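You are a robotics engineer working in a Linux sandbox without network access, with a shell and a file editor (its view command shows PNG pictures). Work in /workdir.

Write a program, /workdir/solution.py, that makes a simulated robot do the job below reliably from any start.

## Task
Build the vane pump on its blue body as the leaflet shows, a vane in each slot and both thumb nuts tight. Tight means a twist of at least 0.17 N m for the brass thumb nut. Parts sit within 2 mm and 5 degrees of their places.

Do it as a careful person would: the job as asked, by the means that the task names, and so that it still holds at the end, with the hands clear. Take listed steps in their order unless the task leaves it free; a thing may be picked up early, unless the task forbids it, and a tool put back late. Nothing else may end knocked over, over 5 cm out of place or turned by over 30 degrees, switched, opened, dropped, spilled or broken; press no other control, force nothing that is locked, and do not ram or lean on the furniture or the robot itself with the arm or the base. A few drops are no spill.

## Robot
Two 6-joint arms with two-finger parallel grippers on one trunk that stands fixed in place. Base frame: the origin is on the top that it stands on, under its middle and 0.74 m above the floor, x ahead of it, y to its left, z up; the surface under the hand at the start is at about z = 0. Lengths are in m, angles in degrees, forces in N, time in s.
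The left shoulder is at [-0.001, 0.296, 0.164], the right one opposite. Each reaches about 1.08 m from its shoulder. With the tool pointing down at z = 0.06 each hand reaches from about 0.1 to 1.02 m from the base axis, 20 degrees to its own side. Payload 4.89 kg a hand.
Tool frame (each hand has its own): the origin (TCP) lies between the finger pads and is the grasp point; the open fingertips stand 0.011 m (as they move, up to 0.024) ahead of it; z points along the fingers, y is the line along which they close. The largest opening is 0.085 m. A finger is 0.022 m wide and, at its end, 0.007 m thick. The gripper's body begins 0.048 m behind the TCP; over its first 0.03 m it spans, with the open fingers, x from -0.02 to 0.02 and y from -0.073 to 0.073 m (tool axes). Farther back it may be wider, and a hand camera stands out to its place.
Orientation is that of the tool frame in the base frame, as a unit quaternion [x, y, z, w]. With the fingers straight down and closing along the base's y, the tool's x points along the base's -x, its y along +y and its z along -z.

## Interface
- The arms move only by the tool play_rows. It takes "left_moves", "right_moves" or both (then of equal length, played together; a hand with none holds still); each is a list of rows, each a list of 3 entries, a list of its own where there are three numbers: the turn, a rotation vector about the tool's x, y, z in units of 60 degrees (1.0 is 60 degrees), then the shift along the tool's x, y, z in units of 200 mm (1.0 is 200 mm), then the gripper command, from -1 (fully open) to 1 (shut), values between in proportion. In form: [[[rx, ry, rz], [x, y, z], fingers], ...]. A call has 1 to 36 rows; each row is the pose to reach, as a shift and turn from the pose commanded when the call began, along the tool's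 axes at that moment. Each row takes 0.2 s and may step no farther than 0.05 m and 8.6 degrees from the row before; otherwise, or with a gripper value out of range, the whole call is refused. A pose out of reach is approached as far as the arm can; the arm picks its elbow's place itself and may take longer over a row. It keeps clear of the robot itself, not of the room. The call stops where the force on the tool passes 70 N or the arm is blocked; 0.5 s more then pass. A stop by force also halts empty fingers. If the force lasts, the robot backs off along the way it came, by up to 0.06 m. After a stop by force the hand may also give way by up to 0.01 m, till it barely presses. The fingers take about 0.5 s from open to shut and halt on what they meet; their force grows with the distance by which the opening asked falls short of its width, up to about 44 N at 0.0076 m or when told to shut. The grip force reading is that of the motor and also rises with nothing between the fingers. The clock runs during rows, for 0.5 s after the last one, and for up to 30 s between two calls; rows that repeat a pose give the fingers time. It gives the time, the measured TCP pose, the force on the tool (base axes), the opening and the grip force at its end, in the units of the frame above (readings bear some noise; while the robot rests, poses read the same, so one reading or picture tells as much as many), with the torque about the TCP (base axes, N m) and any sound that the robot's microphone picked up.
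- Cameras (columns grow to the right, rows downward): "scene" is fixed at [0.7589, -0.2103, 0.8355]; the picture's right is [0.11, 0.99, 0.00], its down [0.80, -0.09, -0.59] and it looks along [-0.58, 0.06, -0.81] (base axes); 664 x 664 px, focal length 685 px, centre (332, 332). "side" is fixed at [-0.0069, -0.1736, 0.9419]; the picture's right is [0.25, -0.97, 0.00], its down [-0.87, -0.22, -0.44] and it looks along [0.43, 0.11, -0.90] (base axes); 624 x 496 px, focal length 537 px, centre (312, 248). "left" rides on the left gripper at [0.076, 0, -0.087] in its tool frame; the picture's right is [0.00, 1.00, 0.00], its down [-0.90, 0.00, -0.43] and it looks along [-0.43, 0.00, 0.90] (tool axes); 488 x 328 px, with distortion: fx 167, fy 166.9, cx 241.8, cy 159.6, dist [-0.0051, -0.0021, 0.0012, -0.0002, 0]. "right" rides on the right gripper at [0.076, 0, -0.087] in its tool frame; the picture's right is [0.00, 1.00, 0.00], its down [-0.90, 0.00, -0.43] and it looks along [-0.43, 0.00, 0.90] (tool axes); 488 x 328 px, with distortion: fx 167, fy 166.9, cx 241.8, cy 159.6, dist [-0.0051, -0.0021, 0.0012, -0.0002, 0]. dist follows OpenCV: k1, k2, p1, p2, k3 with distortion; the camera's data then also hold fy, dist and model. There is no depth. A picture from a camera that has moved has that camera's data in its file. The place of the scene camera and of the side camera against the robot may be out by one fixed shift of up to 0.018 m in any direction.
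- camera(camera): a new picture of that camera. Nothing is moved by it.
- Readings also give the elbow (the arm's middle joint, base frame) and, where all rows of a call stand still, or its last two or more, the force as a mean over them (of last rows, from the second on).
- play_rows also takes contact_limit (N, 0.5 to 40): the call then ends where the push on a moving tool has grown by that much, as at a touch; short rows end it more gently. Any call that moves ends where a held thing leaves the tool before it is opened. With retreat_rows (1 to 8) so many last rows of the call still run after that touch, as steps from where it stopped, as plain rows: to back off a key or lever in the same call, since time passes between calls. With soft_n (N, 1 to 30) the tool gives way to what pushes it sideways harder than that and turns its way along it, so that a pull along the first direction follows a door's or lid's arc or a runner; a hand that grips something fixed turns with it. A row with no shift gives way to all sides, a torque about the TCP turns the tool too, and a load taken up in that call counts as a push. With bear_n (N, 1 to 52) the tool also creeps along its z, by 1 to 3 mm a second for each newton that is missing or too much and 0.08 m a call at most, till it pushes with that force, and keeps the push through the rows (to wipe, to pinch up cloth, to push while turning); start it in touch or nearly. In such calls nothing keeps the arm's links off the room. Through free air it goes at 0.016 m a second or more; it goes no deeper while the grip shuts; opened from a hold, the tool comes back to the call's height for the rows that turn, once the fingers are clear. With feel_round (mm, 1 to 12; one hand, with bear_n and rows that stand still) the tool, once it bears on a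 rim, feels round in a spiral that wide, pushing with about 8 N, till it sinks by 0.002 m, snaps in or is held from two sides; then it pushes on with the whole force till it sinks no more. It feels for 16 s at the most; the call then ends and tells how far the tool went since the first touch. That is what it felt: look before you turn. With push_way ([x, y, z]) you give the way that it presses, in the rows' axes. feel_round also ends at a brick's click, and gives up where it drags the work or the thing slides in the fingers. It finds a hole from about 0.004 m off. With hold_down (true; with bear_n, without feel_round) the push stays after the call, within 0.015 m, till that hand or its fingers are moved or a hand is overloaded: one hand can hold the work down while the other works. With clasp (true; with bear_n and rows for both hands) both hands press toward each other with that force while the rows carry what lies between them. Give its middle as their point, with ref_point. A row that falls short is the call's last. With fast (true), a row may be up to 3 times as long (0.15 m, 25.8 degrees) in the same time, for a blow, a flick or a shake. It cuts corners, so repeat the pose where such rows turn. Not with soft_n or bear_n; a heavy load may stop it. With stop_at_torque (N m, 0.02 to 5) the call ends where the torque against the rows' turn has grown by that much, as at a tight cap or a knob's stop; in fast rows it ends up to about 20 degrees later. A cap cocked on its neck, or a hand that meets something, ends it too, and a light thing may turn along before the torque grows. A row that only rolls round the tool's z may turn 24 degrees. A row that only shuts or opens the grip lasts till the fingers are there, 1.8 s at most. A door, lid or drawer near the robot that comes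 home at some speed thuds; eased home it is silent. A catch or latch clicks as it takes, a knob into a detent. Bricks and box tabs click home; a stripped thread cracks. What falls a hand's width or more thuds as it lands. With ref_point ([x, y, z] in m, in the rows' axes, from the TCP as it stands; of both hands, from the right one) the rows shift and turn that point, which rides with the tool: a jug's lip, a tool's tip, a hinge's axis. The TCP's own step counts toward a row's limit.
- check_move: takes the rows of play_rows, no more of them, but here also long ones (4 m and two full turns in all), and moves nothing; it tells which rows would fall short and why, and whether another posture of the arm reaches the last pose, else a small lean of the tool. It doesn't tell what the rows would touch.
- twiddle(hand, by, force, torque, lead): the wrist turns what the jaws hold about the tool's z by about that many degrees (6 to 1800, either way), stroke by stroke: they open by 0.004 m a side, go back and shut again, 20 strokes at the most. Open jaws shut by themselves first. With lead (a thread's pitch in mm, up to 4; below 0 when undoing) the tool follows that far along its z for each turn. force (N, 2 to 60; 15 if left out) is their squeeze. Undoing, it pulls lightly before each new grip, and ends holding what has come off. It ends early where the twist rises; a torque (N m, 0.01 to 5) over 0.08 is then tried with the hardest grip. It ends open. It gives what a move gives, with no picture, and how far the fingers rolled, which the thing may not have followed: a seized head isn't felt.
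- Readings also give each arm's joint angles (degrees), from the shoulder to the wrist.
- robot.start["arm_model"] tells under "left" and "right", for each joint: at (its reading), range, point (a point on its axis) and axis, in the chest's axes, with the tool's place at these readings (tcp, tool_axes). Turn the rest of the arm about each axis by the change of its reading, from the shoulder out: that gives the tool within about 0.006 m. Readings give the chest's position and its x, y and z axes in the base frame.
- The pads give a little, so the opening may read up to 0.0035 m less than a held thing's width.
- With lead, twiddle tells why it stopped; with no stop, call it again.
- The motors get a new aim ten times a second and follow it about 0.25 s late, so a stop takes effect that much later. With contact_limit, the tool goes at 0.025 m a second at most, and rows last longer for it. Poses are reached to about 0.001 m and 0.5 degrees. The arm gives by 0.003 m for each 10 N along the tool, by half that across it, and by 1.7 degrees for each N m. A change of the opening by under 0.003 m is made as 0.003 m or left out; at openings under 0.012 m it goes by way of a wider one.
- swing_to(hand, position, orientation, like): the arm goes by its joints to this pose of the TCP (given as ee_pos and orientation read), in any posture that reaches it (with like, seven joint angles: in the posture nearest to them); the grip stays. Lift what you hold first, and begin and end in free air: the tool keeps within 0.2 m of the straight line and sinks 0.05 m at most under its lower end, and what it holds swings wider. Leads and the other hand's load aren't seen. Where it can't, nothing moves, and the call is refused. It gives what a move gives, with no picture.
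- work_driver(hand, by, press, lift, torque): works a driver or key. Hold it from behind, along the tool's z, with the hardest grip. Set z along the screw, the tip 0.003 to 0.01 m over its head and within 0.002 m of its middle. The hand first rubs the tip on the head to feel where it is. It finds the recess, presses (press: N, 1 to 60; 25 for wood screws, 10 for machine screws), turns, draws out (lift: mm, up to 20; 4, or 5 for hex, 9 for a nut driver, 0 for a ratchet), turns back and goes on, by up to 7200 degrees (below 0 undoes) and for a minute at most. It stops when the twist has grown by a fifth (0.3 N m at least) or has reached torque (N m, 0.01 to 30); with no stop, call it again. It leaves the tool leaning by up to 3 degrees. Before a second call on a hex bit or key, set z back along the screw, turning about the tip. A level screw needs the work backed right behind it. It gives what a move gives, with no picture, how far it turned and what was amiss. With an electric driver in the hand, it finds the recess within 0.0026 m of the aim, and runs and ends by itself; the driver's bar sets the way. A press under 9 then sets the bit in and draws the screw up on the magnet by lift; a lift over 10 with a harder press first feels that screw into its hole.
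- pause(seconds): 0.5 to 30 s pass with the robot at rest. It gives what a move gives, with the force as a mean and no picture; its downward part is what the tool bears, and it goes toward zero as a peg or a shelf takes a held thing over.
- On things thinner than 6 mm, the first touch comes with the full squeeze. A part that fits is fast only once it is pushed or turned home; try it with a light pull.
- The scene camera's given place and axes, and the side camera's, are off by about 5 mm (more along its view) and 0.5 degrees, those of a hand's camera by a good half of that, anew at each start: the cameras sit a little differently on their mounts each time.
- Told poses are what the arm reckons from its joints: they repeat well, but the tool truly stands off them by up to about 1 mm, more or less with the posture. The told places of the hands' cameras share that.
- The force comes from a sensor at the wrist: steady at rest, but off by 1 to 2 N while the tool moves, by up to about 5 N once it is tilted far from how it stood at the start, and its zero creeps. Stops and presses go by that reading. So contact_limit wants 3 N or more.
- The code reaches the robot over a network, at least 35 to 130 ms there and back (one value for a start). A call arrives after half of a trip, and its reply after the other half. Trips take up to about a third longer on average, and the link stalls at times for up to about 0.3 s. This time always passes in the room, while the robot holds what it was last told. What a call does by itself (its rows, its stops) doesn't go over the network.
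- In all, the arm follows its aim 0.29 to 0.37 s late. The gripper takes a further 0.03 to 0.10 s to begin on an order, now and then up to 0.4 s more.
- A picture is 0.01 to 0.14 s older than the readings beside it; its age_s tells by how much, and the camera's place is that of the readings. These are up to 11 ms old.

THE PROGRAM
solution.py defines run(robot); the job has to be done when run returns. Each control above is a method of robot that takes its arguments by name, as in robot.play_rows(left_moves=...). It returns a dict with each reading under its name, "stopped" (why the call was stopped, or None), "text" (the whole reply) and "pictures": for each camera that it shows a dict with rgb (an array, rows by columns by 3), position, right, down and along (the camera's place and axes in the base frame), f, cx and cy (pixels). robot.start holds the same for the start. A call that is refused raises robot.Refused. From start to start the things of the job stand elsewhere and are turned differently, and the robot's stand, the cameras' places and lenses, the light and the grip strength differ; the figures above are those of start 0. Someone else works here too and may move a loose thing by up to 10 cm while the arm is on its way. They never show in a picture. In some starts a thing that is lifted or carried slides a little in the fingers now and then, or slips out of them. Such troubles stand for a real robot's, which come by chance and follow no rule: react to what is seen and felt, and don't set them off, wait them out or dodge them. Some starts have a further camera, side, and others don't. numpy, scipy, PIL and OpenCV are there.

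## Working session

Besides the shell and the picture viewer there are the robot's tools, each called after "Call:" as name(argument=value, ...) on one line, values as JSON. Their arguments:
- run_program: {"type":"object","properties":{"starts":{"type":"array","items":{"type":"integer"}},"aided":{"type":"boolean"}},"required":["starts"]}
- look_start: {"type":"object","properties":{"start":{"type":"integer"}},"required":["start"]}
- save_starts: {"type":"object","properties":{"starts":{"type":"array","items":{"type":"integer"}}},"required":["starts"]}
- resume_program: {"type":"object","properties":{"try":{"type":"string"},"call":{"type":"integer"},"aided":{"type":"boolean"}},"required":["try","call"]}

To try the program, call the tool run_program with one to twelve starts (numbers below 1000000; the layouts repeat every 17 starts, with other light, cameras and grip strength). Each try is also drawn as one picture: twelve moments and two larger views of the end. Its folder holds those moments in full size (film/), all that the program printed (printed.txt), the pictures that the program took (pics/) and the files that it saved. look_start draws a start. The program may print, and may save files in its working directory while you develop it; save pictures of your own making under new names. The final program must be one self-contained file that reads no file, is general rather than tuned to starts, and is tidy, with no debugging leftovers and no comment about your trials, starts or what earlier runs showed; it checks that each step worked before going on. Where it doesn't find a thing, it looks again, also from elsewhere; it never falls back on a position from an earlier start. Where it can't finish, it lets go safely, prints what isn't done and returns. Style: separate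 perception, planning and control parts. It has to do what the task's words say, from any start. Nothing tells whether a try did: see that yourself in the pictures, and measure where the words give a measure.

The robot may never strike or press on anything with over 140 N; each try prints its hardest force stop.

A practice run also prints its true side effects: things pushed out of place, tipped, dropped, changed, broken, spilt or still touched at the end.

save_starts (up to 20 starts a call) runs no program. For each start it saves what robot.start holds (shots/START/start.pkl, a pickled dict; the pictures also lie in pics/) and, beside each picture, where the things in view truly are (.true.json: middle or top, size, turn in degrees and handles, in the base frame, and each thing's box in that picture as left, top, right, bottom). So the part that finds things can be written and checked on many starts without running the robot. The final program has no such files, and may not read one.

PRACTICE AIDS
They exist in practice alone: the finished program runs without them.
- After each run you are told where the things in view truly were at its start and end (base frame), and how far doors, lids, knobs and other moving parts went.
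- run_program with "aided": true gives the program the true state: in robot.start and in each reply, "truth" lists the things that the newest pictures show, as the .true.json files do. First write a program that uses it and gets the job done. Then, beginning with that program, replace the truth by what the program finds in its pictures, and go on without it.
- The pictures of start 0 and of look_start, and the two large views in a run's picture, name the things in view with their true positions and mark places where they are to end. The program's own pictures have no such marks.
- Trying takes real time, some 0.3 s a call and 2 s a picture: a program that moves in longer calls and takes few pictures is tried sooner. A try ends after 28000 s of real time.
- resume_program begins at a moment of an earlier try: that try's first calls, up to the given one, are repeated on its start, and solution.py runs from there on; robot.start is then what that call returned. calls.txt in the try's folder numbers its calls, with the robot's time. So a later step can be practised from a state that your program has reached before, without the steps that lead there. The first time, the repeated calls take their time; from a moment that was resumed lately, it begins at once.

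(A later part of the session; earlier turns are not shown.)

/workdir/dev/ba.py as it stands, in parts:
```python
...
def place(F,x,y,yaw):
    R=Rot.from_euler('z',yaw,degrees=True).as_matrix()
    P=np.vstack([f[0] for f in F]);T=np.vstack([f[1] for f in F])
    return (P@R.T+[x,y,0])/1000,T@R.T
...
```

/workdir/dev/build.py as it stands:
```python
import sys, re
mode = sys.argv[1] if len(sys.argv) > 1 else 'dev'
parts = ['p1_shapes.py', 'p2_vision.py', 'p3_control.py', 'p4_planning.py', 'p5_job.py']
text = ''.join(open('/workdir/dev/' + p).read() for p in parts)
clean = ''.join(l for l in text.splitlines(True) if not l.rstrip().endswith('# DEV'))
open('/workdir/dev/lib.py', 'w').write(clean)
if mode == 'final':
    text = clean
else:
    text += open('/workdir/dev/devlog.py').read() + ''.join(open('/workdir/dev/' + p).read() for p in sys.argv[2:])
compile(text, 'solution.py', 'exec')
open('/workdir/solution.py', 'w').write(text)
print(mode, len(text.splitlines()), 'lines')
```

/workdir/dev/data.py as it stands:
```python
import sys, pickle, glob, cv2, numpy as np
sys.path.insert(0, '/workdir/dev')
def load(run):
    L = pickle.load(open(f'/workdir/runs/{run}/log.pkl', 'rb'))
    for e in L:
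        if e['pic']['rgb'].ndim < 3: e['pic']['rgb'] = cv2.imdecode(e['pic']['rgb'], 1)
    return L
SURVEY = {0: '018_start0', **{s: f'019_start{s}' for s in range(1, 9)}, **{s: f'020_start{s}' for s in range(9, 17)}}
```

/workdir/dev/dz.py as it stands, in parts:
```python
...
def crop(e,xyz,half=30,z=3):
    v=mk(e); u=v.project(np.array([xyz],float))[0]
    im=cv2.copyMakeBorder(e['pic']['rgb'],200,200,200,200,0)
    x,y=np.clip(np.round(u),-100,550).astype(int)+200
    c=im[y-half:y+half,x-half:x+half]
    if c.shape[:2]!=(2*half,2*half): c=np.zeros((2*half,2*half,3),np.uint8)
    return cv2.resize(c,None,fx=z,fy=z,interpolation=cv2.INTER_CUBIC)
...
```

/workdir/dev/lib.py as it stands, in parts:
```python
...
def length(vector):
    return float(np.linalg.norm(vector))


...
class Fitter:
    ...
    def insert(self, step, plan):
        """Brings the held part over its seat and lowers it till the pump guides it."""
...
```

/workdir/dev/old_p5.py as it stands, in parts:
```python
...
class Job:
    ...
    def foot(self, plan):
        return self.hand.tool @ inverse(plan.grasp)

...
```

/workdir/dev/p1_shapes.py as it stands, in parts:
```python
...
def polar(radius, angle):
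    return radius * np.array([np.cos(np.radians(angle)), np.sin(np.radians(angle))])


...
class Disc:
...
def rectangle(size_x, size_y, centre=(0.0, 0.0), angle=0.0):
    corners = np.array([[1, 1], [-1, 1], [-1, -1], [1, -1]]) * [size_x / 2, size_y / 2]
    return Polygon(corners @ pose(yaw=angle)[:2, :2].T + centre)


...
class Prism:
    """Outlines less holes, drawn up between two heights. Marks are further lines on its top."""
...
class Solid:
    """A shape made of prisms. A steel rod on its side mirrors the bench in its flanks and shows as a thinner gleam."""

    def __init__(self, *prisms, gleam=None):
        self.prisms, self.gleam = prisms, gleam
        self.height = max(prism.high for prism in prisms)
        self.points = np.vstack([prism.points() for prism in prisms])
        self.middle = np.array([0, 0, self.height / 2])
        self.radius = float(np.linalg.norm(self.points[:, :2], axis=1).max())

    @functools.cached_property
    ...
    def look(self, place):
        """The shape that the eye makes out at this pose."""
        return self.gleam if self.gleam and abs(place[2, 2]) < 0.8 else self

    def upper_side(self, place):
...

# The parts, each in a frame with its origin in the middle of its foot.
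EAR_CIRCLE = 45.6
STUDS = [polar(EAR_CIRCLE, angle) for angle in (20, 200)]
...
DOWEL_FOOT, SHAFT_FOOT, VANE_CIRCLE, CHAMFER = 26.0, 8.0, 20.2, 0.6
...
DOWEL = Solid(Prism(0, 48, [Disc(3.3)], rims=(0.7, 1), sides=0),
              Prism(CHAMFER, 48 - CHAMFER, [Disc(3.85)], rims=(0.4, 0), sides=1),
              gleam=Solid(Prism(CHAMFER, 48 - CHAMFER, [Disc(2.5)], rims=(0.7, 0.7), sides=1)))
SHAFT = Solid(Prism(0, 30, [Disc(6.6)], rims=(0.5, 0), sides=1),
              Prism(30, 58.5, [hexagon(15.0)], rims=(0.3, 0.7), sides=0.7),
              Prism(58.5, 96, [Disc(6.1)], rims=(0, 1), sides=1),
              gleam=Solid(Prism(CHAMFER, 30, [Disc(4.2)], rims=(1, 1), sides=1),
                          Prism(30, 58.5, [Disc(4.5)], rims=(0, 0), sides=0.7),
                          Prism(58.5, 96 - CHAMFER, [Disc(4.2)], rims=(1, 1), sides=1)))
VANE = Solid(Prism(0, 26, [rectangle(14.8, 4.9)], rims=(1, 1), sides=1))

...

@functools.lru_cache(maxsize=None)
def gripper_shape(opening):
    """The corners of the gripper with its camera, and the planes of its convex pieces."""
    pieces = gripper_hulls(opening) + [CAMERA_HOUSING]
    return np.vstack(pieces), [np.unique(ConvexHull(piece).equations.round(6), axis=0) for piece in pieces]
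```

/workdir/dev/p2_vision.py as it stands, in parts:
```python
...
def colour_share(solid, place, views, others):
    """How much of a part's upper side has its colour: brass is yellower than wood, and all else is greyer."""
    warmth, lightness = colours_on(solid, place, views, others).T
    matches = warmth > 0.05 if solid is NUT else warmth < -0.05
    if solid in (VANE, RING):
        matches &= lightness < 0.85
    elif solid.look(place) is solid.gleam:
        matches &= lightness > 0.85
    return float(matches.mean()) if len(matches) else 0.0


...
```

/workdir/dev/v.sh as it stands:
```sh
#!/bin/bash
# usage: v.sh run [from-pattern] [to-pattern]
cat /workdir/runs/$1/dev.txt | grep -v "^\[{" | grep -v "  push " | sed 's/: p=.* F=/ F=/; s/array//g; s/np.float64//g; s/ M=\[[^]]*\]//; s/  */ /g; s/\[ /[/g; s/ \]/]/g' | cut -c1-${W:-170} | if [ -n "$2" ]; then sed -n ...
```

```bash
cd /workdir/dev && cat devlog.py t14.py t7.py; ls ../runs | tail -30; for s in 0 6 12; do echo "=== $s"; W=260 ./v.sh 031_start$s "DROPPED shaft" | head -24; done
```

```text
# ---- development only
import pickle, time as _time, traceback
LOG = []
TRUTH = [None]
_note = Hand.note
def _logged_note(self, reply):
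    self.last_text = reply.get("text", "")
    return _note(self, reply)
Hand.note = _logged_note
def log_picture(side, r, opening, mount):
    pic = dict(r["pictures"][side])
    pic["rgb"] = cv2.imencode(".png", pic["rgb"])[1]
    LOG.append(dict(side=side, pic=pic, opening=opening, mount=None if mount is None else mount.error.copy(),
                    calibrated=mount is not None and mount.calibrated, truth=r.get("truth"), notes=[], time=r.get("time_s")))
    TRUTH[0] = r.get("truth")
class _Spy:
    def __init__(self, robot):
        self._robot, self.hands = robot, {}
    def __getattr__(self, name):
        return getattr(self._robot, name)
    def camera(self, camera):
        r = self._robot.camera(camera=camera)
        hand = self.hands.get(camera)
        log_picture(camera, r, hand.opening if hand else None, hand.mount if hand else None)
        return r
_init = Hand.__init__
def _logged_init(self, robot, side):
    robot.hands[side] = self
    _init(self, robot, side)
Hand.__init__ = _logged_init
_vinit = View.__init__
def _logged_vinit(self, *a, **k):
    _vinit(self, *a, **k)
    self.index = len(LOG) - 1
View.__init__ = _logged_vinit
DEV = open("dev.txt", "w")
def dev(*a):
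    print(*a, file=DEV, flush=True)
def say(hand, what):
    r = hand.reply
    extra = [l for l in r.get("text", "").split("\n") if not l.startswith(("left_", "right_", "chest", "time", "left joints", "right joints"))]
    dev(f"{r['time_s']:7.1f} {hand.side[0]} {what}: p={place_of(hand.tool).round(2)} yaw={tool_yaw(hand.tool):.2f} F={hand.force} M={hand.moment} w={hand.opening:.1f} g={r[hand.side + '_finger_force']}", [e[:200] for e in extra] or "")
def show(frame):
    return f"{place_of(frame).round(2)} {Rotation.from_matrix(frame[:3,:3]).as_euler('ZYX', degrees=True).round(2)}"
def save_log():
    pickle.dump(LOG, open("log.pkl", "wb"))
np.set_printoptions(suppress=True, linewidth=200)
NAMES = {"dowel": "pump dowel", "shaft": "hex drive shaft", "cam ring": "black cam ring", "rotor": "slotted rotor", "vane": "carbon vane", "cover": "pump cover", "thumb nut": "brass thumb nut"}
def true_note(kind, place):
    things = [t for t in TRUTH[0] or [] if t["name"] == NAMES[kind.name]]
    if not things: return "T-"
    mid = transform(place, [0, 2.75 if kind.name in ("cam ring", "cover") else 0, kind.solid.height / 2])
    t = min(things, key=lambda t: length(np.array(t["centre"]) * 1000 - mid))
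    return f"T d={(np.array(t['centre']) * 1000 - mid).round(1)} yaw={wrapped(t['yaw'] - yaw_of(place), kind.symmetry or 1):.0f} tilt={t['tilt']}"
def true_all(kind):
    return "T " + str([(np.round(np.array(t["centre"]) * 1000).astype(int).tolist(), t["tilt"]) for t in TRUTH[0] or [] if t["name"] == NAMES[kind.name] and (t["tilt"] > 2 or kind is not VANES)])
from t4 import *
from t6 import setup
for run,first in [('029_start2',58),('029_start9',58),('029_start9',63),('029_start12',55),('029_start14',66),('029_start5',58)]:
    k,views,moved,others,body,holder=setup(run,first)
    c=np.array(moved['centre'])*1000
    areas=[(c[:2],35,z) for z in (0,7.5,14)]
    fits=resting_fits(SOL[k],ATT[k],views,areas,others)
    print(run,k,moved['tilt'],[((transform(f.pose,SOL[k].middle)-c).round(1).tolist(),round(tilt_of(f.pose)),round(yaw_of(f.pose)),round(f.score,2),round(colour_share(SOL[k],f.pose,views,others),2),round(stands_out(SOL[k],f.pose,views,others),2)) for f in fits[:3]])
from t4 import *
import lib
KIND={k.name:k for k in (DOWELS,SHAFTS,RINGS,ROTORS,VANES,COVERS,NUTS)}
class Fake(Hand):
    def __init__(s,side):
        s.side=side; s.outward=1 if side=='left' else -1; s.base=np.array([60.,420*s.outward]); s.aim=s.upright(300,0,150)
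    def reaches(s,*st):
        return all(map(s.may_reach,st)) and all(map(s.keeps_off_room,s.way(st,60,20))) and all(245<length(s.wrist(t))<905 for t in st)
H=[Fake('right'),Fake('left')]
def reloc(kind,place,things,fixed,body):
    spots=free_spots(H,body,kind.solid,place,things)[:8]
    for n,obst in enumerate((things,fixed)):
        grips={h:pinches(h,kind,place,obst) for h in H}
        for tilt in (0,90,180):
            for h in H:
                for plan in itertools.islice(relocations(h,kind,grips[h],tilt,spots,things),60):
                    if within_reach(plan,place): return plan,n,tilt,[len(g) for g in grips.values()],len(spots)
    return None,n,None,[len(g) for g in grips.values()],len(spots)
def desc(r,place):
    plan,n,tilt,g,s=r
    if not plan: return f'NONE {g} {s}'
    pad=transform(plan.grasp,[0,0,fingertips(plan.width)])
    return f"{plan.hand.side} blockers={n} tilt={tilt} grips={g} spots={s} w={plan.width} tip={pad.round()} leans {lean_of(place@plan.grasp):.0f}{'u' if (place@plan.grasp)[2,0]>0 else 'd'}/{lean_of(plan.goal@plan.grasp):.0f} goal={place_of(plan.goal).round()}"
if __name__=='__main__':
  for run in sys.argv[1:]:
    for k,place,others in pickle.load(open(f'/tmp/lying_{run}.pkl','rb')):
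        S={**SOL,'body':BODY,'holder':HOLDER}; things=[(S[n],p) for n,p in others]
        t0=time.time(); r=reloc(KIND[k],place,things,things[:2],things[0][1])
        print(run[4:],k,transform(place,SOL[k].middle).round(),round(tilt_of(place)),desc(r,place),f'{time.time()-t0:.1f}s',flush=True)
        if r[0] and r[2]:
            g=r[0].goal; print('     then',desc(reloc(KIND[k],g,things,things[:2],things[0][1]),g))
024_start2
025_start1
026_start1
027_start1
027_start2
028_start10
028_start3
028_start4
028_start5
028_start6
028_start7
028_start8
028_start9
029_start1
029_start12
029_start14
029_start15
029_start2
029_start5
029_start9
030_start1
030_start5
031_start0
031_start10
031_start12
031_start14
031_start3
031_start5
031_start6
031_start7
=== 0
DROPPED shaft 0.16
 416.6 r TROUBLE injected drop F=[-0.3 -0.5 -0.3] w=0.0 g=35.5 
== shaft recover
 419.5 r opened F=[-0.3 -0.6 -0.5] w=28.0 g=0.1 
 stock [337. -217.] [46, 47, 48]
 holder [320.54 -234.69 0.] [-110.83 0. 0.] 0.72
 check vane [330. -187.] 0.73 78
 check vane [313. -232.] 0.67 76
 check vane [296. -277.] 0.67 88
 check vane [295. -173.] 0.74 85
 check vane [278. -218.] 0.76 84
 check vane [260. -263.] 0.69 93
 slot shaft [357. -248.] 0.02 153
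 last shaft [357. -248.] 0.03 152
 fits shaft [46, 47, 48] [([343, -342, 8], 90, 0.43, 191), ([323, -348, 8], 90, 0.41, 191), ([342, -341, 9], 88, 0.39, 189), ([357, -340, 8], 90, 0.37, 187)] T [([340, -339, 7], 90)]
 fits shaft [49, 50, 51] [([343, -339, 9], 86, 0.36, 271), ([342, -339, 8], 90, 0.33, 275), ([323, -343, 13], 84, 0.31, 273), ([322, -343, 8], 90, 0.24, 269)] T [([340, -339, 7], 90)]
 fits shaft [52, 53, 54] [([342, -341, 8], 90, 0.39, 265), ([342, -340, 10], 88, 0.37, 263), ([361, -336, 8], 90, 0.29, 268), ([363, -335, 10], 85, 0.24, 269)] T [([340, -339, 7], 90)]
 stock [337. -217.] [55, 56, 57]
 holder [320.53 -234.64 0.] [-110.83 0. 0.] 0.72
 check vane [330. -187.] 0.69 78
 check vane [313. -232.] 0.59 76
 check vane [296. -277.] 0.64 89
 check vane [295. -173.] 0.77 85
 check vane [278. -218.] 0.78 84
=== 6
DROPPED shaft 0.43
 383.1 r TROUBLE injected drop F=[-0.7 -1.4 -0.1] w=0.0 g=27.0 
== shaft recover
 386.0 r opened F=[-0.4 -1.3 0.1] w=28.1 g=0.0 
 stock [376. -84.] [43, 44, 45]
 holder [362.62 -176.25 0.] [-59.09 0. 0.] 0.71
 check vane [331. -139.] 0.74 88
 check vane [356. -180.] 0.68 98
 check vane [298. -159.] 0.77 95
 slot shaft [397. -156.] 0.05 144
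 last shaft [396. -155.] 0.05 144
 fits shaft [43, 44, 45] [([397, -57, 8], 90, 0.53, 281), ([397, -57, 9], 92, 0.49, 278), ([506, -96, 47], 173, 0.24, 274), ([503, -96, 48], 180, 0.21, 256)] T [([396, -57, 7], 90)]
 fits shaft [46, 47, 48] [([397, -58, 8], 90, 0.53, 239), ([397, -58, 8], 92, 0.51, 237), ([411, -52, 8], 90, 0.42, 222), ([381, -66, 8], 90, 0.38, 254)] T [([396, -57, 7], 90)]
 stock [376. -84.] [49, 50, 51]
 holder [362.72 -176.44 0.] [-59.06 0. 0.] 0.7
 check vane [331. -139.] 0.73 88
 check vane [356. -181.] 0.69 98
 check vane [299. -159.] 0.74 95
 slot shaft [397. -156.] 0.05 143
 last shaft [396. -156.] 0.05 144
 fits shaft [49, 50, 51] [([397, -57, 8], 90, 0.53, 281), ([307, -52, 88], 180, 0.25, 189), ([503, -97, 48], 180, 0.2, 258), ([273, -33, 88], 0, 0.2, 201)] T [([396, -57, 7], 90)]
 fits shaft [52, 53, 54] [([397, -58, 8], 90, 0.59, 239), ([397, -58, 7], 93, 0.54, 237), ([413, -51, 8], 90, 0.44, 224), ([413, -50, 12], 96, 0.43, 219)] T [([396, -57, 7], 90)]
 => [440.51 -38.1 7.5] [-155.13 90. 0.] 0.59 T d=[-1. 1.3 -0.5] yaw=-29 tilt=90
 pinches {'left': 17, 'right': 9} spots 6
=== 12
DROPPED shaft 0.17
 385.9 r TROUBLE injected drop F=[0.2 -0.7 0.7] w=0.0 g=31.6 
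== shaft recover
 388.5 r opened F=[0.3 -0.4 0.6] w=28.1 g=0.1 
 stock [211. -90.] [48, 49, 50]
 holder [177.41 -109.54 0.] [-87.93 0. 0.] 0.66
 check vane [168. -62.] 0.71 85
 check vane [169. -110.] 0.76 78
 check vane [171. -158.] 0.67 90
 check vane [130. -63.] 0.68 94
 check vane [131. -111.] 0.77 90
 check vane [133. -159.] 0.71 65
 slot shaft [216. -107.] 0.08 128
 last shaft [216. -107.] 0.07 128
 fits shaft [48, 49, 50] [([239, -59, 22], 90, 0.59, 280), ([239, -59, 22], 92, 0.55, 282), ([231, -96, 22], 90, 0.42, 280), ([235, -78, 22], 90, 0.42, 273)] T [([238, -60, 21], 90)]
 fits shaft [51, 52, 53] [([235, -77, 22], 90, 0.33, 179), ([237, -59, 22], 90, 0.32, 186), ([241, -45, 22], 90, 0.29, 186), ([238, -58, 23], 88, 0.27, 189)] T [([238, -60, 21], 90)]
 fits shaft [54, 55, 56] [([240, -60, 22], 90, 0.46, 189), ([240, -60, 21], 93, 0.43, 192), ([232, -97, 25], 96, 0.36, 193), ([233, -96, 61], 177, 0.29, 84)] T [([238, -60, 21], 90)]
 stock [211. -90.] [57, 58, 59]
 holder [177.44 -109.54 0.] [-87.93 0. 0.] 0.67
 check vane [168. -62.] 0.73 83
 check vane [169. -110.] 0.76 78
 check vane [171. -158.] 0.69 90
 check vane [130. -63.] 0.71 94
 check vane [131. -111.] 0.8 90
```

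```bash
cd /workdir/dev && cat > t16.py <<'EOF'
from dz import *
import os, json
# list all pictures in which the shaft isn't upright, grouped by truth pose
out=[]
for run in sorted(os.listdir('/workdir/runs')):
    if run[:3] not in ('029','030','031') or not os.path.exists(f'/workdir/runs/{run}/log.pkl'): continue
    L=pickle.load(open(f'/workdir/runs/{run}/log.pkl','rb'))
    groups={}
    for i,e in enumerate(L):
        for t in e['truth'] or []:
            if t['name']=='hex drive shaft' and t['tilt']>3 and e['opening']>80 and e['calibrated']:
                c=np.array(t['centre'])*1000
                pos=np.array(e['pic']['position'])*1000
                if length((pos-c)[:2])<170:
                    groups.setdefault((tuple(c.round().astype(int).tolist()),t['tilt'],t['yaw']),[]).append((i,int(pos[2])))
                    last=t
    for g,v in groups.items(): print(run,g,v[:14])
print(last)
EOF
python t16.py; cat t6.py | head -40
```

```text
029_start14 ((350, -198, 7), 90, 41.0) [(66, 223), (67, 223), (68, 222), (72, 222), (73, 222), (74, 222)]
029_start9 ((284, -80, 7), 90, 89.0) [(63, 222), (64, 222), (65, 222), (69, 222), (70, 222), (71, 222)]
031_start0 ((340, -339, 7), 90, -77.0) [(46, 227), (47, 227), (48, 226), (49, 132), (50, 132), (51, 131), (52, 131), (53, 132), (54, 131), (55, 226), (56, 226), (57, 226), (58, 131), (59, 131)]
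031_start0 ((200, 195, 7), 90, -30.0) [(85, 226), (86, 226), (87, 225)]
031_start0 ((158, 195, 48), 180, -30.0) [(88, 226), (89, 226), (90, 226)]
031_start0 ((160, 195, 48), 180, -30.0) [(92, 226), (93, 227), (94, 226), (95, 226), (96, 226), (97, 227)]
031_start0 ((159, 194, 48), 180, -30.0) [(98, 226), (99, 226), (100, 227), (101, 226), (102, 227), (103, 226), (104, 227), (105, 226), (106, 227), (110, 227), (111, 227), (112, 226), (113, 226), (114, 227)]
031_start0 ((159, 193, 48), 180, -30.0) [(107, 226), (108, 227), (109, 226)]
031_start0 ((160, 194, 48), 180, -30.0) [(128, 225), (129, 226), (130, 226), (134, 226), (135, 226), (136, 226)]
031_start0 ((158, 193, 48), 180, -30.0) [(143, 226), (144, 226), (145, 227), (146, 226), (147, 227), (148, 227), (149, 226), (150, 226), (151, 226)]
031_start12 ((238, -60, 21), 90, -10.0) [(48, 226), (49, 227), (50, 226), (51, 131), (52, 131), (53, 131), (54, 131), (55, 131), (56, 131), (57, 226), (58, 226), (59, 227), (60, 131), (61, 131)]
031_start12 ((201, 218, 48), 180, 84.0) [(83, 226), (84, 226), (85, 226)]
031_start12 ((199, 216, 48), 180, 84.0) [(87, 227), (88, 226), (89, 226)]
031_start12 ((200, 216, 48), 180, 45.0) [(90, 226), (91, 226), (92, 226), (93, 156), (94, 132), (95, 131), (96, 226), (97, 226), (98, 226), (99, 156), (100, 131), (101, 131), (102, 226), (103, 226)]
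031_start12 ((201, 216, 48), 180, 30.0) [(113, 226), (114, 226), (115, 226), (116, 226), (117, 227), (118, 226), (119, 226), (120, 226), (121, 226)]
031_start12 ((201, 215, 48), 180, 30.0) [(122, 226), (123, 226), (124, 226), (125, 226), (126, 226), (127, 227)]
031_start12 ((126, 201, 7), 90, -17.0) [(128, 226), (129, 227), (130, 226), (131, 131), (132, 131), (133, 131), (135, 131), (138, 131), (139, 156), (140, 226), (141, 225), (142, 226), (143, 131), (144, 131)]
031_start12 ((162, 255, 7), 90, -90.0) [(187, 227), (188, 226), (189, 226)]
031_start12 ((200, 256, 7), 90, 60.0) [(190, 226), (191, 226), (192, 226)]
031_start12 ((160, 294, 48), 180, 120.0) [(193, 226), (194, 225), (195, 234)]
031_start12 ((160, 294, 48), 180, 119.0) [(197, 226), (198, 226), (199, 226), (200, 157), (201, 131), (202, 131), (203, 226), (204, 226), (205, 232), (206, 156), (207, 131), (208, 130), (209, 225), (210, 226)]
031_start12 ((160, 294, 48), 180, 118.0) [(230, 227), (231, 226), (232, 233)]
031_start12 ((161, 295, 48), 180, 117.0) [(233, 226), (234, 226), (235, 233)]
031_start12 ((160, 295, 48), 180, 117.0) [(236, 226), (237, 226), (238, 231)]
031_start12 ((160, 294, 48), 180, 117.0) [(239, 226), (240, 226), (241, 235), (245, 226), (246, 225), (247, 236)]
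031_start12 ((160, 294, 48), 180, 116.0) [(242, 226), (243, 226), (244, 234), (248, 225), (249, 226), (250, 234)]
031_start12 ((160, 293, 48), 180, 116.0) [(251, 226), (252, 226), (253, 233)]
031_start14 ((275, -255, 53), 11, -69.0) [(60, 226), (61, 226), (62, 226), (63, 131), (64, 131), (65, 131)]
031_start14 ((275, -255, 53), 12, -69.0) [(69, 152), (70, 131), (71, 131), (75, 131), (77, 156), (78, 227), (79, 227), (80, 226), (81, 130), (82, 130), (83, 131), (87, 130)]
031_start14 ((275, -256, 53), 12, -69.0) [(90, 226), (91, 226), (92, 226), (96, 130), (104, 227), (105, 227), (106, 227), (107, 132), (108, 131), (109, 157), (110, 227), (111, 227), (112, 227), (113, 225)]
031_start14 ((372, -108, 7), 90, -67.0) [(644, 227), (645, 226), (646, 226), (647, 186), (648, 156), (649, 131), (650, 131), (651, 131), (652, 131), (653, 227), (654, 226), (655, 226), (656, 131), (657, 156)]
031_start14 ((372, -109, 7), 90, -68.0) [(704, 226), (705, 227), (706, 226), (707, 186), (708, 157), (709, 132), (710, 226), (711, 226), (712, 226), (713, 186), (714, 156), (715, 130), (716, 226), (717, 226)]
031_start14 ((359, 115, 48), 180, 60.0) [(755, 226), (756, 226), (757, 226), (777, 226), (778, 226), (779, 226), (780, 227), (781, 226), (782, 226), (783, 227), (784, 226), (785, 226)]
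031_start14 ((360, 115, 48), 180, 60.0) [(759, 227), (760, 227), (761, 226)]
031_start14 ((358, 115, 48), 180, 60.0) [(762, 227), (763, 226), (764, 226), (765, 132), (766, 157), (767, 131), (768, 226), (769, 226), (770, 226), (771, 131), (772, 157), (773, 131), (775, 227), (776, 226)]
031_start3 ((308, 257, 7), 90, 158.0) [(37, 227), (38, 227), (39, 131), (40, 132), (41, 131), (42, 131), (43, 131), (44, 131), (45, 226), (46, 226), (47, 132), (48, 131), (49, 131), (50, 131)]
031_start5 ((303, -133, 53), 12, -74.0) [(43, 227), (44, 226), (45, 226), (46, 131), (47, 131), (48, 156), (49, 226), (50, 226), (51, 226), (52, 131), (53, 131), (54, 157), (55, 227), (56, 226)]
031_start5 ((303, -127, 53), 12, -74.0) [(235, 226), (236, 226), (237, 226), (238, 131), (239, 131), (240, 156), (241, 226), (242, 226), (243, 226), (244, 131), (245, 131), (246, 156), (249, 131), (254, 226)]
031_start6 ((396, -57, 7), 90, 116.0) [(43, 226), (44, 226), (45, 227), (46, 156), (47, 131), (48, 226), (49, 226), (50, 226), (51, 227), (52, 156), (53, 131), (54, 226)]
031_start6 ((159, 85, 48), 180, 120.0) [(55, 226), (56, 226), (57, 226), (59, 226), (60, 226), (61, 226), (62, 131), (63, 132), (64, 131), (65, 226), (66, 226), (67, 226), (68, 131), (69, 131)]
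031_start6 ((159, 84, 48), 180, 119.0) [(107, 226), (108, 227), (109, 226)]
031_start6 ((158, 83, 48), 180, 119.0) [(110, 226), (111, 227), (112, 226), (116, 226), (117, 226), (118, 226), (119, 226), (120, 226), (121, 226)]
031_start6 ((159, 83, 48), 180, 119.0) [(113, 226), (114, 226), (115, 226)]
031_start6 ((158, 82, 48), 180, 119.0) [(122, 226), (123, 226), (124, 226), (125, 227), (126, 226), (127, 226)]
031_start6 ((157, 81, 48), 180, 119.0) [(128, 227), (129, 226), (130, 226), (131, 226), (132, 227), (133, 226)]
031_start6 ((157, 81, 48), 180, 118.0) [(134, 226), (135, 226), (136, 226)]
031_start6 ((157, 80, 48), 180, 118.0) [(137, 226), (138, 226), (139, 227)]
031_start6 ((156, 80, 48), 180, 118.0) [(140, 226), (141, 226), (142, 226), (143, 226), (144, 226), (145, 227), (146, 131), (147, 132), (148, 131), (149, 227), (150, 226), (151, 226), (152, 131), (153, 132)]
031_start6 ((159, 84, 48), 180, 120.0) [(173, 226), (174, 226), (175, 226), (185, 226), (186, 226), (187, 226), (191, 226), (192, 226), (193, 226)]
031_start6 ((159, 83, 48), 180, 120.0) [(194, 227), (195, 226), (196, 227)]
031_start7 ((335, -121, 21), 90, 154.0) [(43, 226), (44, 227), (45, 226), (46, 131), (47, 156), (48, 131), (49, 226), (50, 226), (51, 226), (52, 132), (53, 156), (54, 131), (55, 227), (56, 226)]
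{'name': 'hex drive shaft', 'centre': [0.335, -0.121, 0.021], 'size': [0.015, 0.017, 0.096], 'yaw': 154.0, 'tilt': 90, 'foot_top_z': [0.01, 0.033]}
from t4 import *
def setup(run, want):
    for L,i,(_,k,first,spot,body,holder) in events(run):
        if first!=want: continue
        views=[mk(e) for e in L[first:i+1]]
        before=[t for t in L[first-1]['truth'] or [] if t['name']==N[k]]
        now=[t for t in L[i]['truth'] if t['name']==N[k]]
        moved=max(now,key=lambda t:min([length(np.array(t['centre'])-b['centre']) for b in before] or [1]))
        others=[(BODY,body),(HOLDER,holder)]
        for kk,nn in N.items():
            others+=[(SOL[kk],tplace(kk,t)) for t in L[i]['truth'] if t['name']==nn and t is not moved and t['tilt']<4]
        return k,views,moved,others,body,holder
if __name__=='__main__':
    for run,want in [('029_start2',46),('029_start2',75),('029_start14',55),('029_start5',69)]:
        k,views,moved,others,body,holder=setup(run,want)
        f=fit_part(SOL[k],tplace(k,moved),views,FLAT,others)
        bl=[v.without(others) for v in views]
        g=fit_pose([(SOL[k],ORIGIN)],f.pose,bl,FLAT,others,())
        print(k,f.score,f.seen,g.score,g.seen,colour_share(SOL[k],f.pose,views,others),gap_below(SOL[k],f.pose,others))
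    ims=[v.rgb*(0.4+0.6*v.free()[...,None]) for v in bl[:2]]
    cv2.imwrite('/tmp/a.png',cv2.resize(np.vstack(ims).astype(np.uint8)[...,::-1],None,fx=2,fy=2))
```

```bash
cd /workdir/dev && cat > /tmp/c.py <<'EOF'
import sys; sys.path.insert(0,'/workdir/dev')
from dz import *
cases=[('031_start0',49,(340,-339,7)),('031_start12',54,(238,-60,21)),('031_start14',649,(372,-108,7)),('031_start3',39,(308,257,7)),('031_start6',46,(396,-57,7)),('031_start7',46,(335,-121,21))]
rows=[]
for r,i,p in cases:
    L=load(r)
    rows.append(np.hstack([crop(L[i+k],p,80,2) for k in range(3)]))
cv2.imwrite('/tmp/a.png',np.vstack([np.hstack(rows[i:i+2]) for i in range(0,6,2)])[...,::-1])
EOF
python /tmp/c.py
```

```text
(no output)
```

View /tmp/a.png

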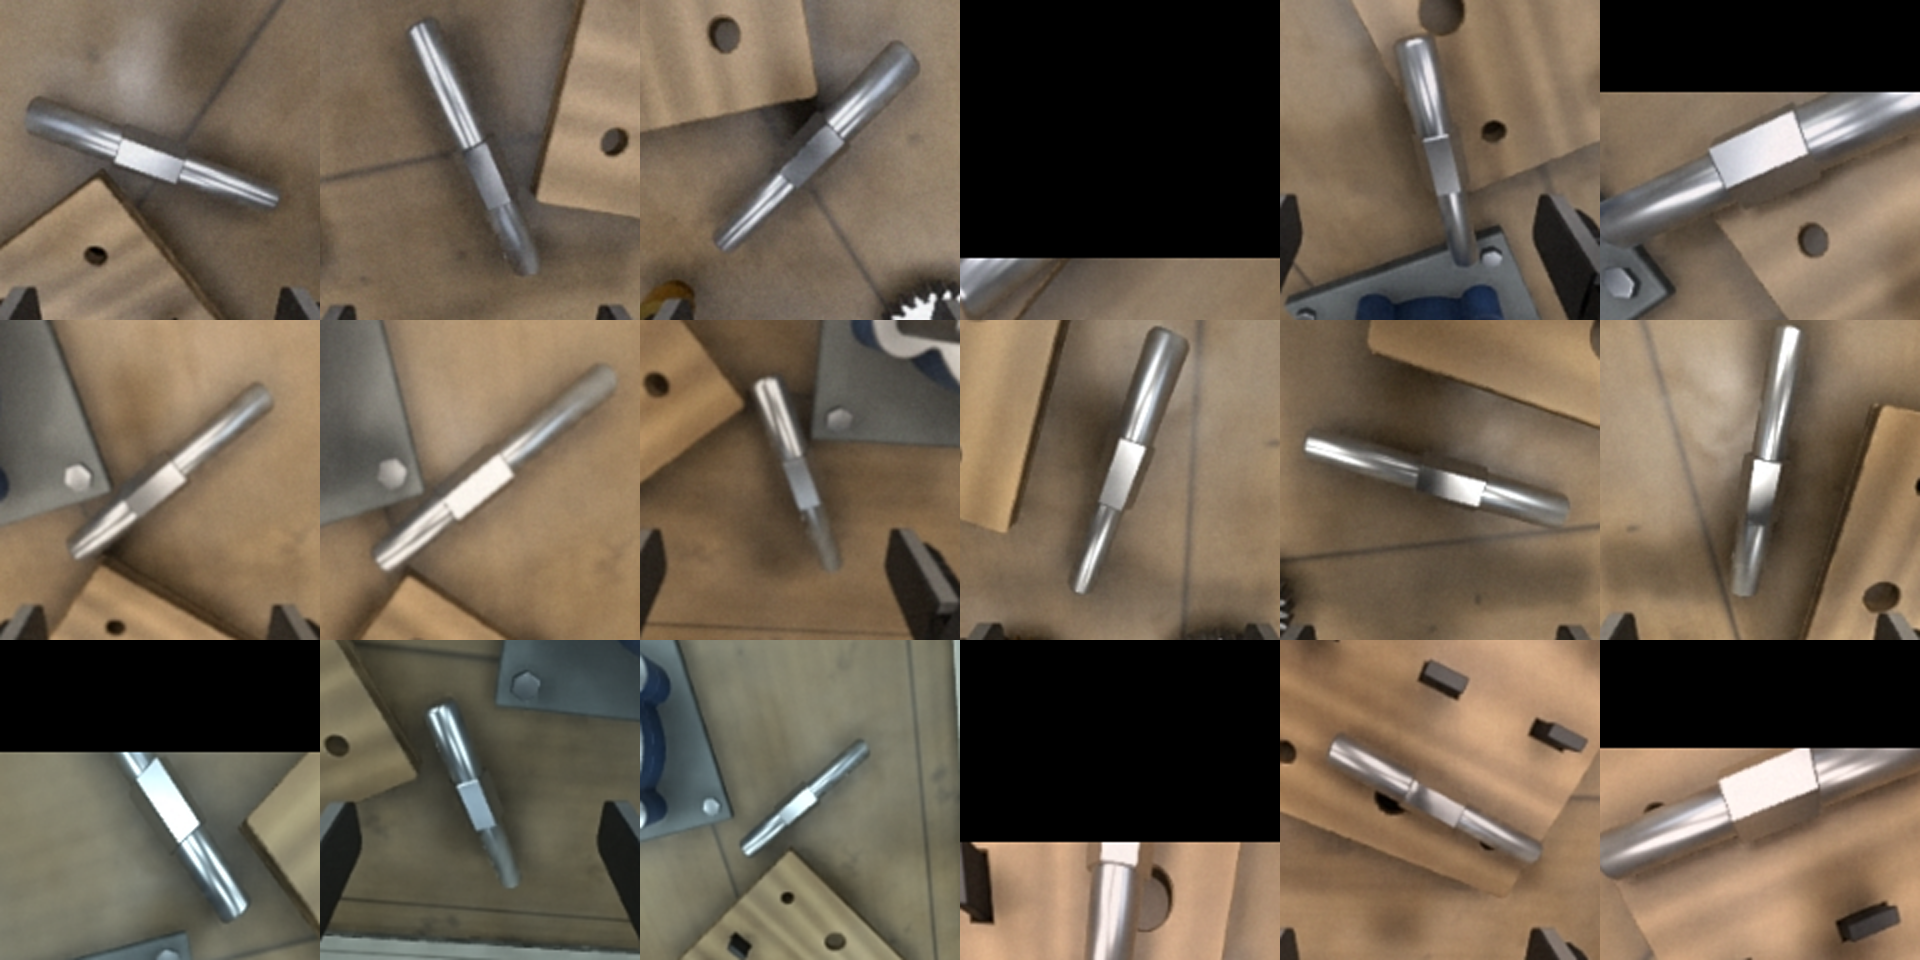

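```bash
cd /workdir/dev && python - <<'EOF'
import re
p=open('p1_shapes.py').read()
p=p.replace('''    """A shape made of prisms. A steel rod on its side mirrors the bench in its flanks and shows as a thinner gleam."""
''','''    """A shape made of prisms. A steel rod on its side mirrors the bench in its flanks and shows as a thinner gleam,
    which is made for the bearing at which its upper side lies in its own frame."""
''')
p=p.replace('''        return self.gleam if self.gleam and abs(place[2, 2]) < 0.8 else self
''','''        if self.gleam is None or abs(place[2, 2]) > 0.8:
            return self
        return self.gleam(5 * round(np.degrees(np.arctan2(place[2, 1], place[2, 0])) / 5))
''')
p=p.replace('''# The parts, each in a frame with its origin in the middle of its foot.
''','''@functools.lru_cache(maxsize=None)
def dowel_gleam(_):
    return Solid(Prism(CHAMFER, 48 - CHAMFER, [Disc(2.5)], rims=(0.7, 0.7), sides=1))


@functools.lru_cache(maxsize=None)
def shaft_gleam(up):
    return Solid(Prism(CHAMFER, 30, [Disc(4.5, polar(1.8, up))], rims=(1, 0), sides=1),
                 Prism(30, 58.5, [rectangle(0.2, 8.6, polar(7.4, up), up)], rims=(1.5, 1.5), sides=0.7),
                 Prism(58.5, 96 - CHAMFER, [Disc(4.0, polar(1.6, up))], rims=(0, 1), sides=1))


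# The parts, each in a frame with its origin in the middle of its foot.
''')
p=p.replace('''              Prism(CHAMFER, 48 - CHAMFER, [Disc(3.85)], rims=(0.4, 0), sides=1),
              gleam=Solid(Prism(CHAMFER, 48 - CHAMFER, [Disc(2.5)], rims=(0.7, 0.7), sides=1)))
''','''              Prism(CHAMFER, 48 - CHAMFER, [Disc(3.85)], rims=(0.4, 0), sides=1), gleam=dowel_gleam)
''')
p=p.replace('''              Prism(58.5, 96, [Disc(6.1)], rims=(0, 1), sides=1),
              gleam=Solid(Prism(CHAMFER, 30, [Disc(4.2)], rims=(1, 1), sides=1),
                          Prism(30, 58.5, [Disc(4.5)], rims=(0, 0), sides=0.7),
                          Prism(58.5, 96 - CHAMFER, [Disc(4.2)], rims=(1, 1), sides=1)))
''','''              Prism(58.5, 96, [Disc(6.1)], rims=(0, 1), sides=1), gleam=shaft_gleam)
''')
p=p.replace("SHAFT = Solid(Prism(0, 30, [Disc(6.6)]","SHAFT = Solid(Prism(0, 30, [Disc(6.85)]")
open('p1_shapes.py','w').write(p)
p=open('p2_vision.py').read()
p=p.replace("elif solid.look(place) is solid.gleam:","elif solid.look(place) is not solid:")
open('p2_vision.py','w').write(p)
EOF
python build.py; cat t4.py; for s in 0 6 7 12 14; do W=220 ./v.sh 031_start$s | grep -A4 "=> .* 90. 0.\]" | grep -B1 -A3 "pinches" | grep "=>\|plan\|shut" | head -8; echo; done
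```

```text
dev 1978 lines
from data import *
from lib import *
import time
np.set_printoptions(suppress=True, linewidth=200)
N={"dowel": "pump dowel", "shaft": "hex drive shaft", "cam ring": "black cam ring", "rotor": "slotted rotor", "vane": "carbon vane", "cover": "pump cover", "thumb nut": "brass thumb nut"}
SOL={"dowel":DOWEL,"shaft":SHAFT,"cam ring":RING,"rotor":ROTOR,"vane":VANE,"cover":COVER,"thumb nut":NUT}
UP=ORIGIN;SIDE=pose(pitch=90);OVER=pose(pitch=180)
ATT={"dowel":[(UP,0),(SIDE,180)],"shaft":[(UP,60),(SIDE,360)],"cam ring":[(UP,360),(OVER,360)],"rotor":[(UP,60),(SIDE,180)],"vane":[(UP,180),(pose(roll=90),180),(SIDE,180)],"cover":[(UP,360),(OVER,360)],"thumb nut":[(UP,0),(OVER,0),(SIDE,360)]}
def mk(e):
    m=Mount(); m.error=e['mount'].copy(); m.calibrated=True
    return View(e['pic'],m,e['opening'])
def tplace(k,t):
    p=pose(*(np.array(t['centre'])*1000),t['yaw'])
    return p@pose(0,-2.75 if k in('cam ring','cover') else 0,-SOL[k].height/2)
def events(run):
    L=load(run); lying=[]
    for i,e in enumerate(L):
        for n in e['notes']:
            if n[0]=='drop': yield L,i,n
if __name__=='__main__':
  for run in sys.argv[1:]:
    lying=[]; saved=[]
    for L,i,(_,k,first,spot,body,holder) in events(run):
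        views=[mk(e) for e in L[first:i+1]]
        if not views or not L[i]['truth']: continue
        before=[t for t in L[first-1]['truth'] or [] if t['name']==N[k]]
        now=[t for t in L[i]['truth'] if t['name']==N[k]]
        moved=max(now,key=lambda t:min([length(np.array(t['centre'])-b['centre']) for b in before] or [1]))
        others=[(BODY,body),(HOLDER,holder)]+lying
        for kk,nn in N.items():
            others+=[(SOL[kk],tplace(kk,t)) for t in L[i]['truth'] if t['name']==nn and t is not moved and t['tilt']<4]
        slots={'dowel':HOLDER_DOWELS,'shaft':[HOLDER_SHAFT],'vane':HOLDER_VANES}.get(k,[])
        t0=time.time()
        areas=[(spot,170,0),(place_of(holder)[:2],85,14),(place_of(body)[:2],70,7.5),(place_of(body)[:2],55,40)]
        fits=resting_fits(SOL[k],ATT[k],views,areas,others)
        sl=[evidence(SOL[k],fit_part(SOL[k],holder@s,views,(.5,.5,0,0,0,0),others,NARROW).pose,views,others) for s in slots if all(length(place_of(holder@s)-place_of(p))>4 for _,p in others[2:])]
        print('     slots',[round(f.score,2) for f in sl]) if sl else 0
        fits=[f for f in sl if f.score>0.3]+fits
        c=np.array(moved['centre'])*1000
        err=lambda f: length(transform(f.pose,SOL[k].middle+[0,2.75*(k in('cam ring','cover')),0])-c)
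        good=[f for f in fits if err(f)<4.5]; bad=[f for f in fits if err(f)>=7]
        g=good[0] if good else None
        print(run[4:],first,k,c.round().astype(int),moved['tilt'],'dist',round(length(c[:2]-spot)),'| true',g and f'{g.score:.2f} n{g.seen:.0f} e{err(g):.1f} tilt{tilt_of(g.pose):.0f}','| false',bad and f'{bad[0].score:.2f} n{bad[0].seen:.0f} {transform(bad[0].pose,SOL[k].middle).round()} t{tilt_of(bad[0].pose):.0f}',f'{time.time()-t0:.0f}s','' if g and g is fits[0] else '<<<<',flush=True)
        if g and moved['tilt']>=4: lying.append((SOL[k],g.pose)); saved.append((k,g.pose,[(next(n for n,v in [*SOL.items(),('body',BODY),('holder',HOLDER)] if v is s),p) for s,p in others]))
    pickle.dump(saved,open(f'/tmp/lying_{run}.pkl','wb'))
 => [294.92 -352.46 7.5] [14.2 90. 0.] 0.4 T d=[-1.5 1.7 -0.5] yaw=29 tilt=90
 plan right grasp [-19.49 0. 14.] [0. -90. 0.] w 13.2 goal [176. 152.92 7.5] [60. 90. 0.] drop 0.0 leans 0 0
 810.3 r shut F=[-0.5 -0.3 -0.6] w=12.0 g=43.6 

 => [440.51 -38.1 7.5] [-155.13 90. 0.] 0.59 T d=[-1. 1.3 -0.5] yaw=-29 tilt=90
 plan right grasp [-21.33 0. 49.01] [180. 55. 0.] w 16.5 goal [160. 85.31 0.] [-120. 0. 0.] drop 0.0 leans 35 55
 505.9 r shut F=[-2.7 -1.4 0.4] w=17.0 g=33.6 

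 => [315.18 -165.03 21.5] [62.95 90. 0.] 0.55 T d=[-2. 1.3 -0.5] yaw=-29 tilt=90
 plan right grasp [-18.03 0. 57.71] [-0. -35. 0.] w 16.5 goal [160. -104.91 0.] [120. 0. 0.] drop 0.0 leans 55 35
 568.0 r shut F=[-0.8 -1.5 1.5] w=17.0 g=34.1 

 => [248.1 -12.43 21.5] [-99.82 90. 0.] 0.46 T d=[-1.9 -0.3 -0.5] yaw=30 tilt=90
 plan left grasp [-18.03 0. 57.71] [-0. -35. 0.] w 16.5 goal [200. 216.01 0.] [30. 0. 0.] drop 0.0 leans 55 35
 756.1 l shut F=[-2.4 -0.4 -0.4] w=17.1 g=38.9 

 => [270.98 -145.02 11.27] [73.15 90. 0.] 0.49 T d=[-0.9 -2. -3.3] yaw=-0 tilt=78
 plan left grasp [-15.05 0. 18.26] [-0. 35. 180.] w 7.8 goal [360. -203.87 48.] [-30. 0. 180.] drop 0.0 leans 55 35
 526.6 l shut F=[1.5 -1.6 3.3] w=8.0 g=38.6 
 => [350.87 -191.34 3.77] [144.56 90. 0.] 0.52 T d=[0.7 0.4 0.2] yaw=0 tilt=90
 plan left grasp [-23.06 0. 29.03] [180. 55. 0.] w 7.8 goal [360. -205.22 0.] [60. 0. 0.] drop 0.0 leans 35 55
 835.9 l shut F=[0.2 0.7 1.] w=8.0 g=38.5 
 => [585.77 -477.41 7.5] [179.37 90. 0.] 0.35 T d=[-262.8 220.9 45.5] yaw=-8 tilt=12
 plan right grasp [-19.44 0. 44.] [180. 90. 0.] w 16.5 goal [360. -157.22 7.5] [-90. 90. 0.] drop 0.0 leans 0 0
```

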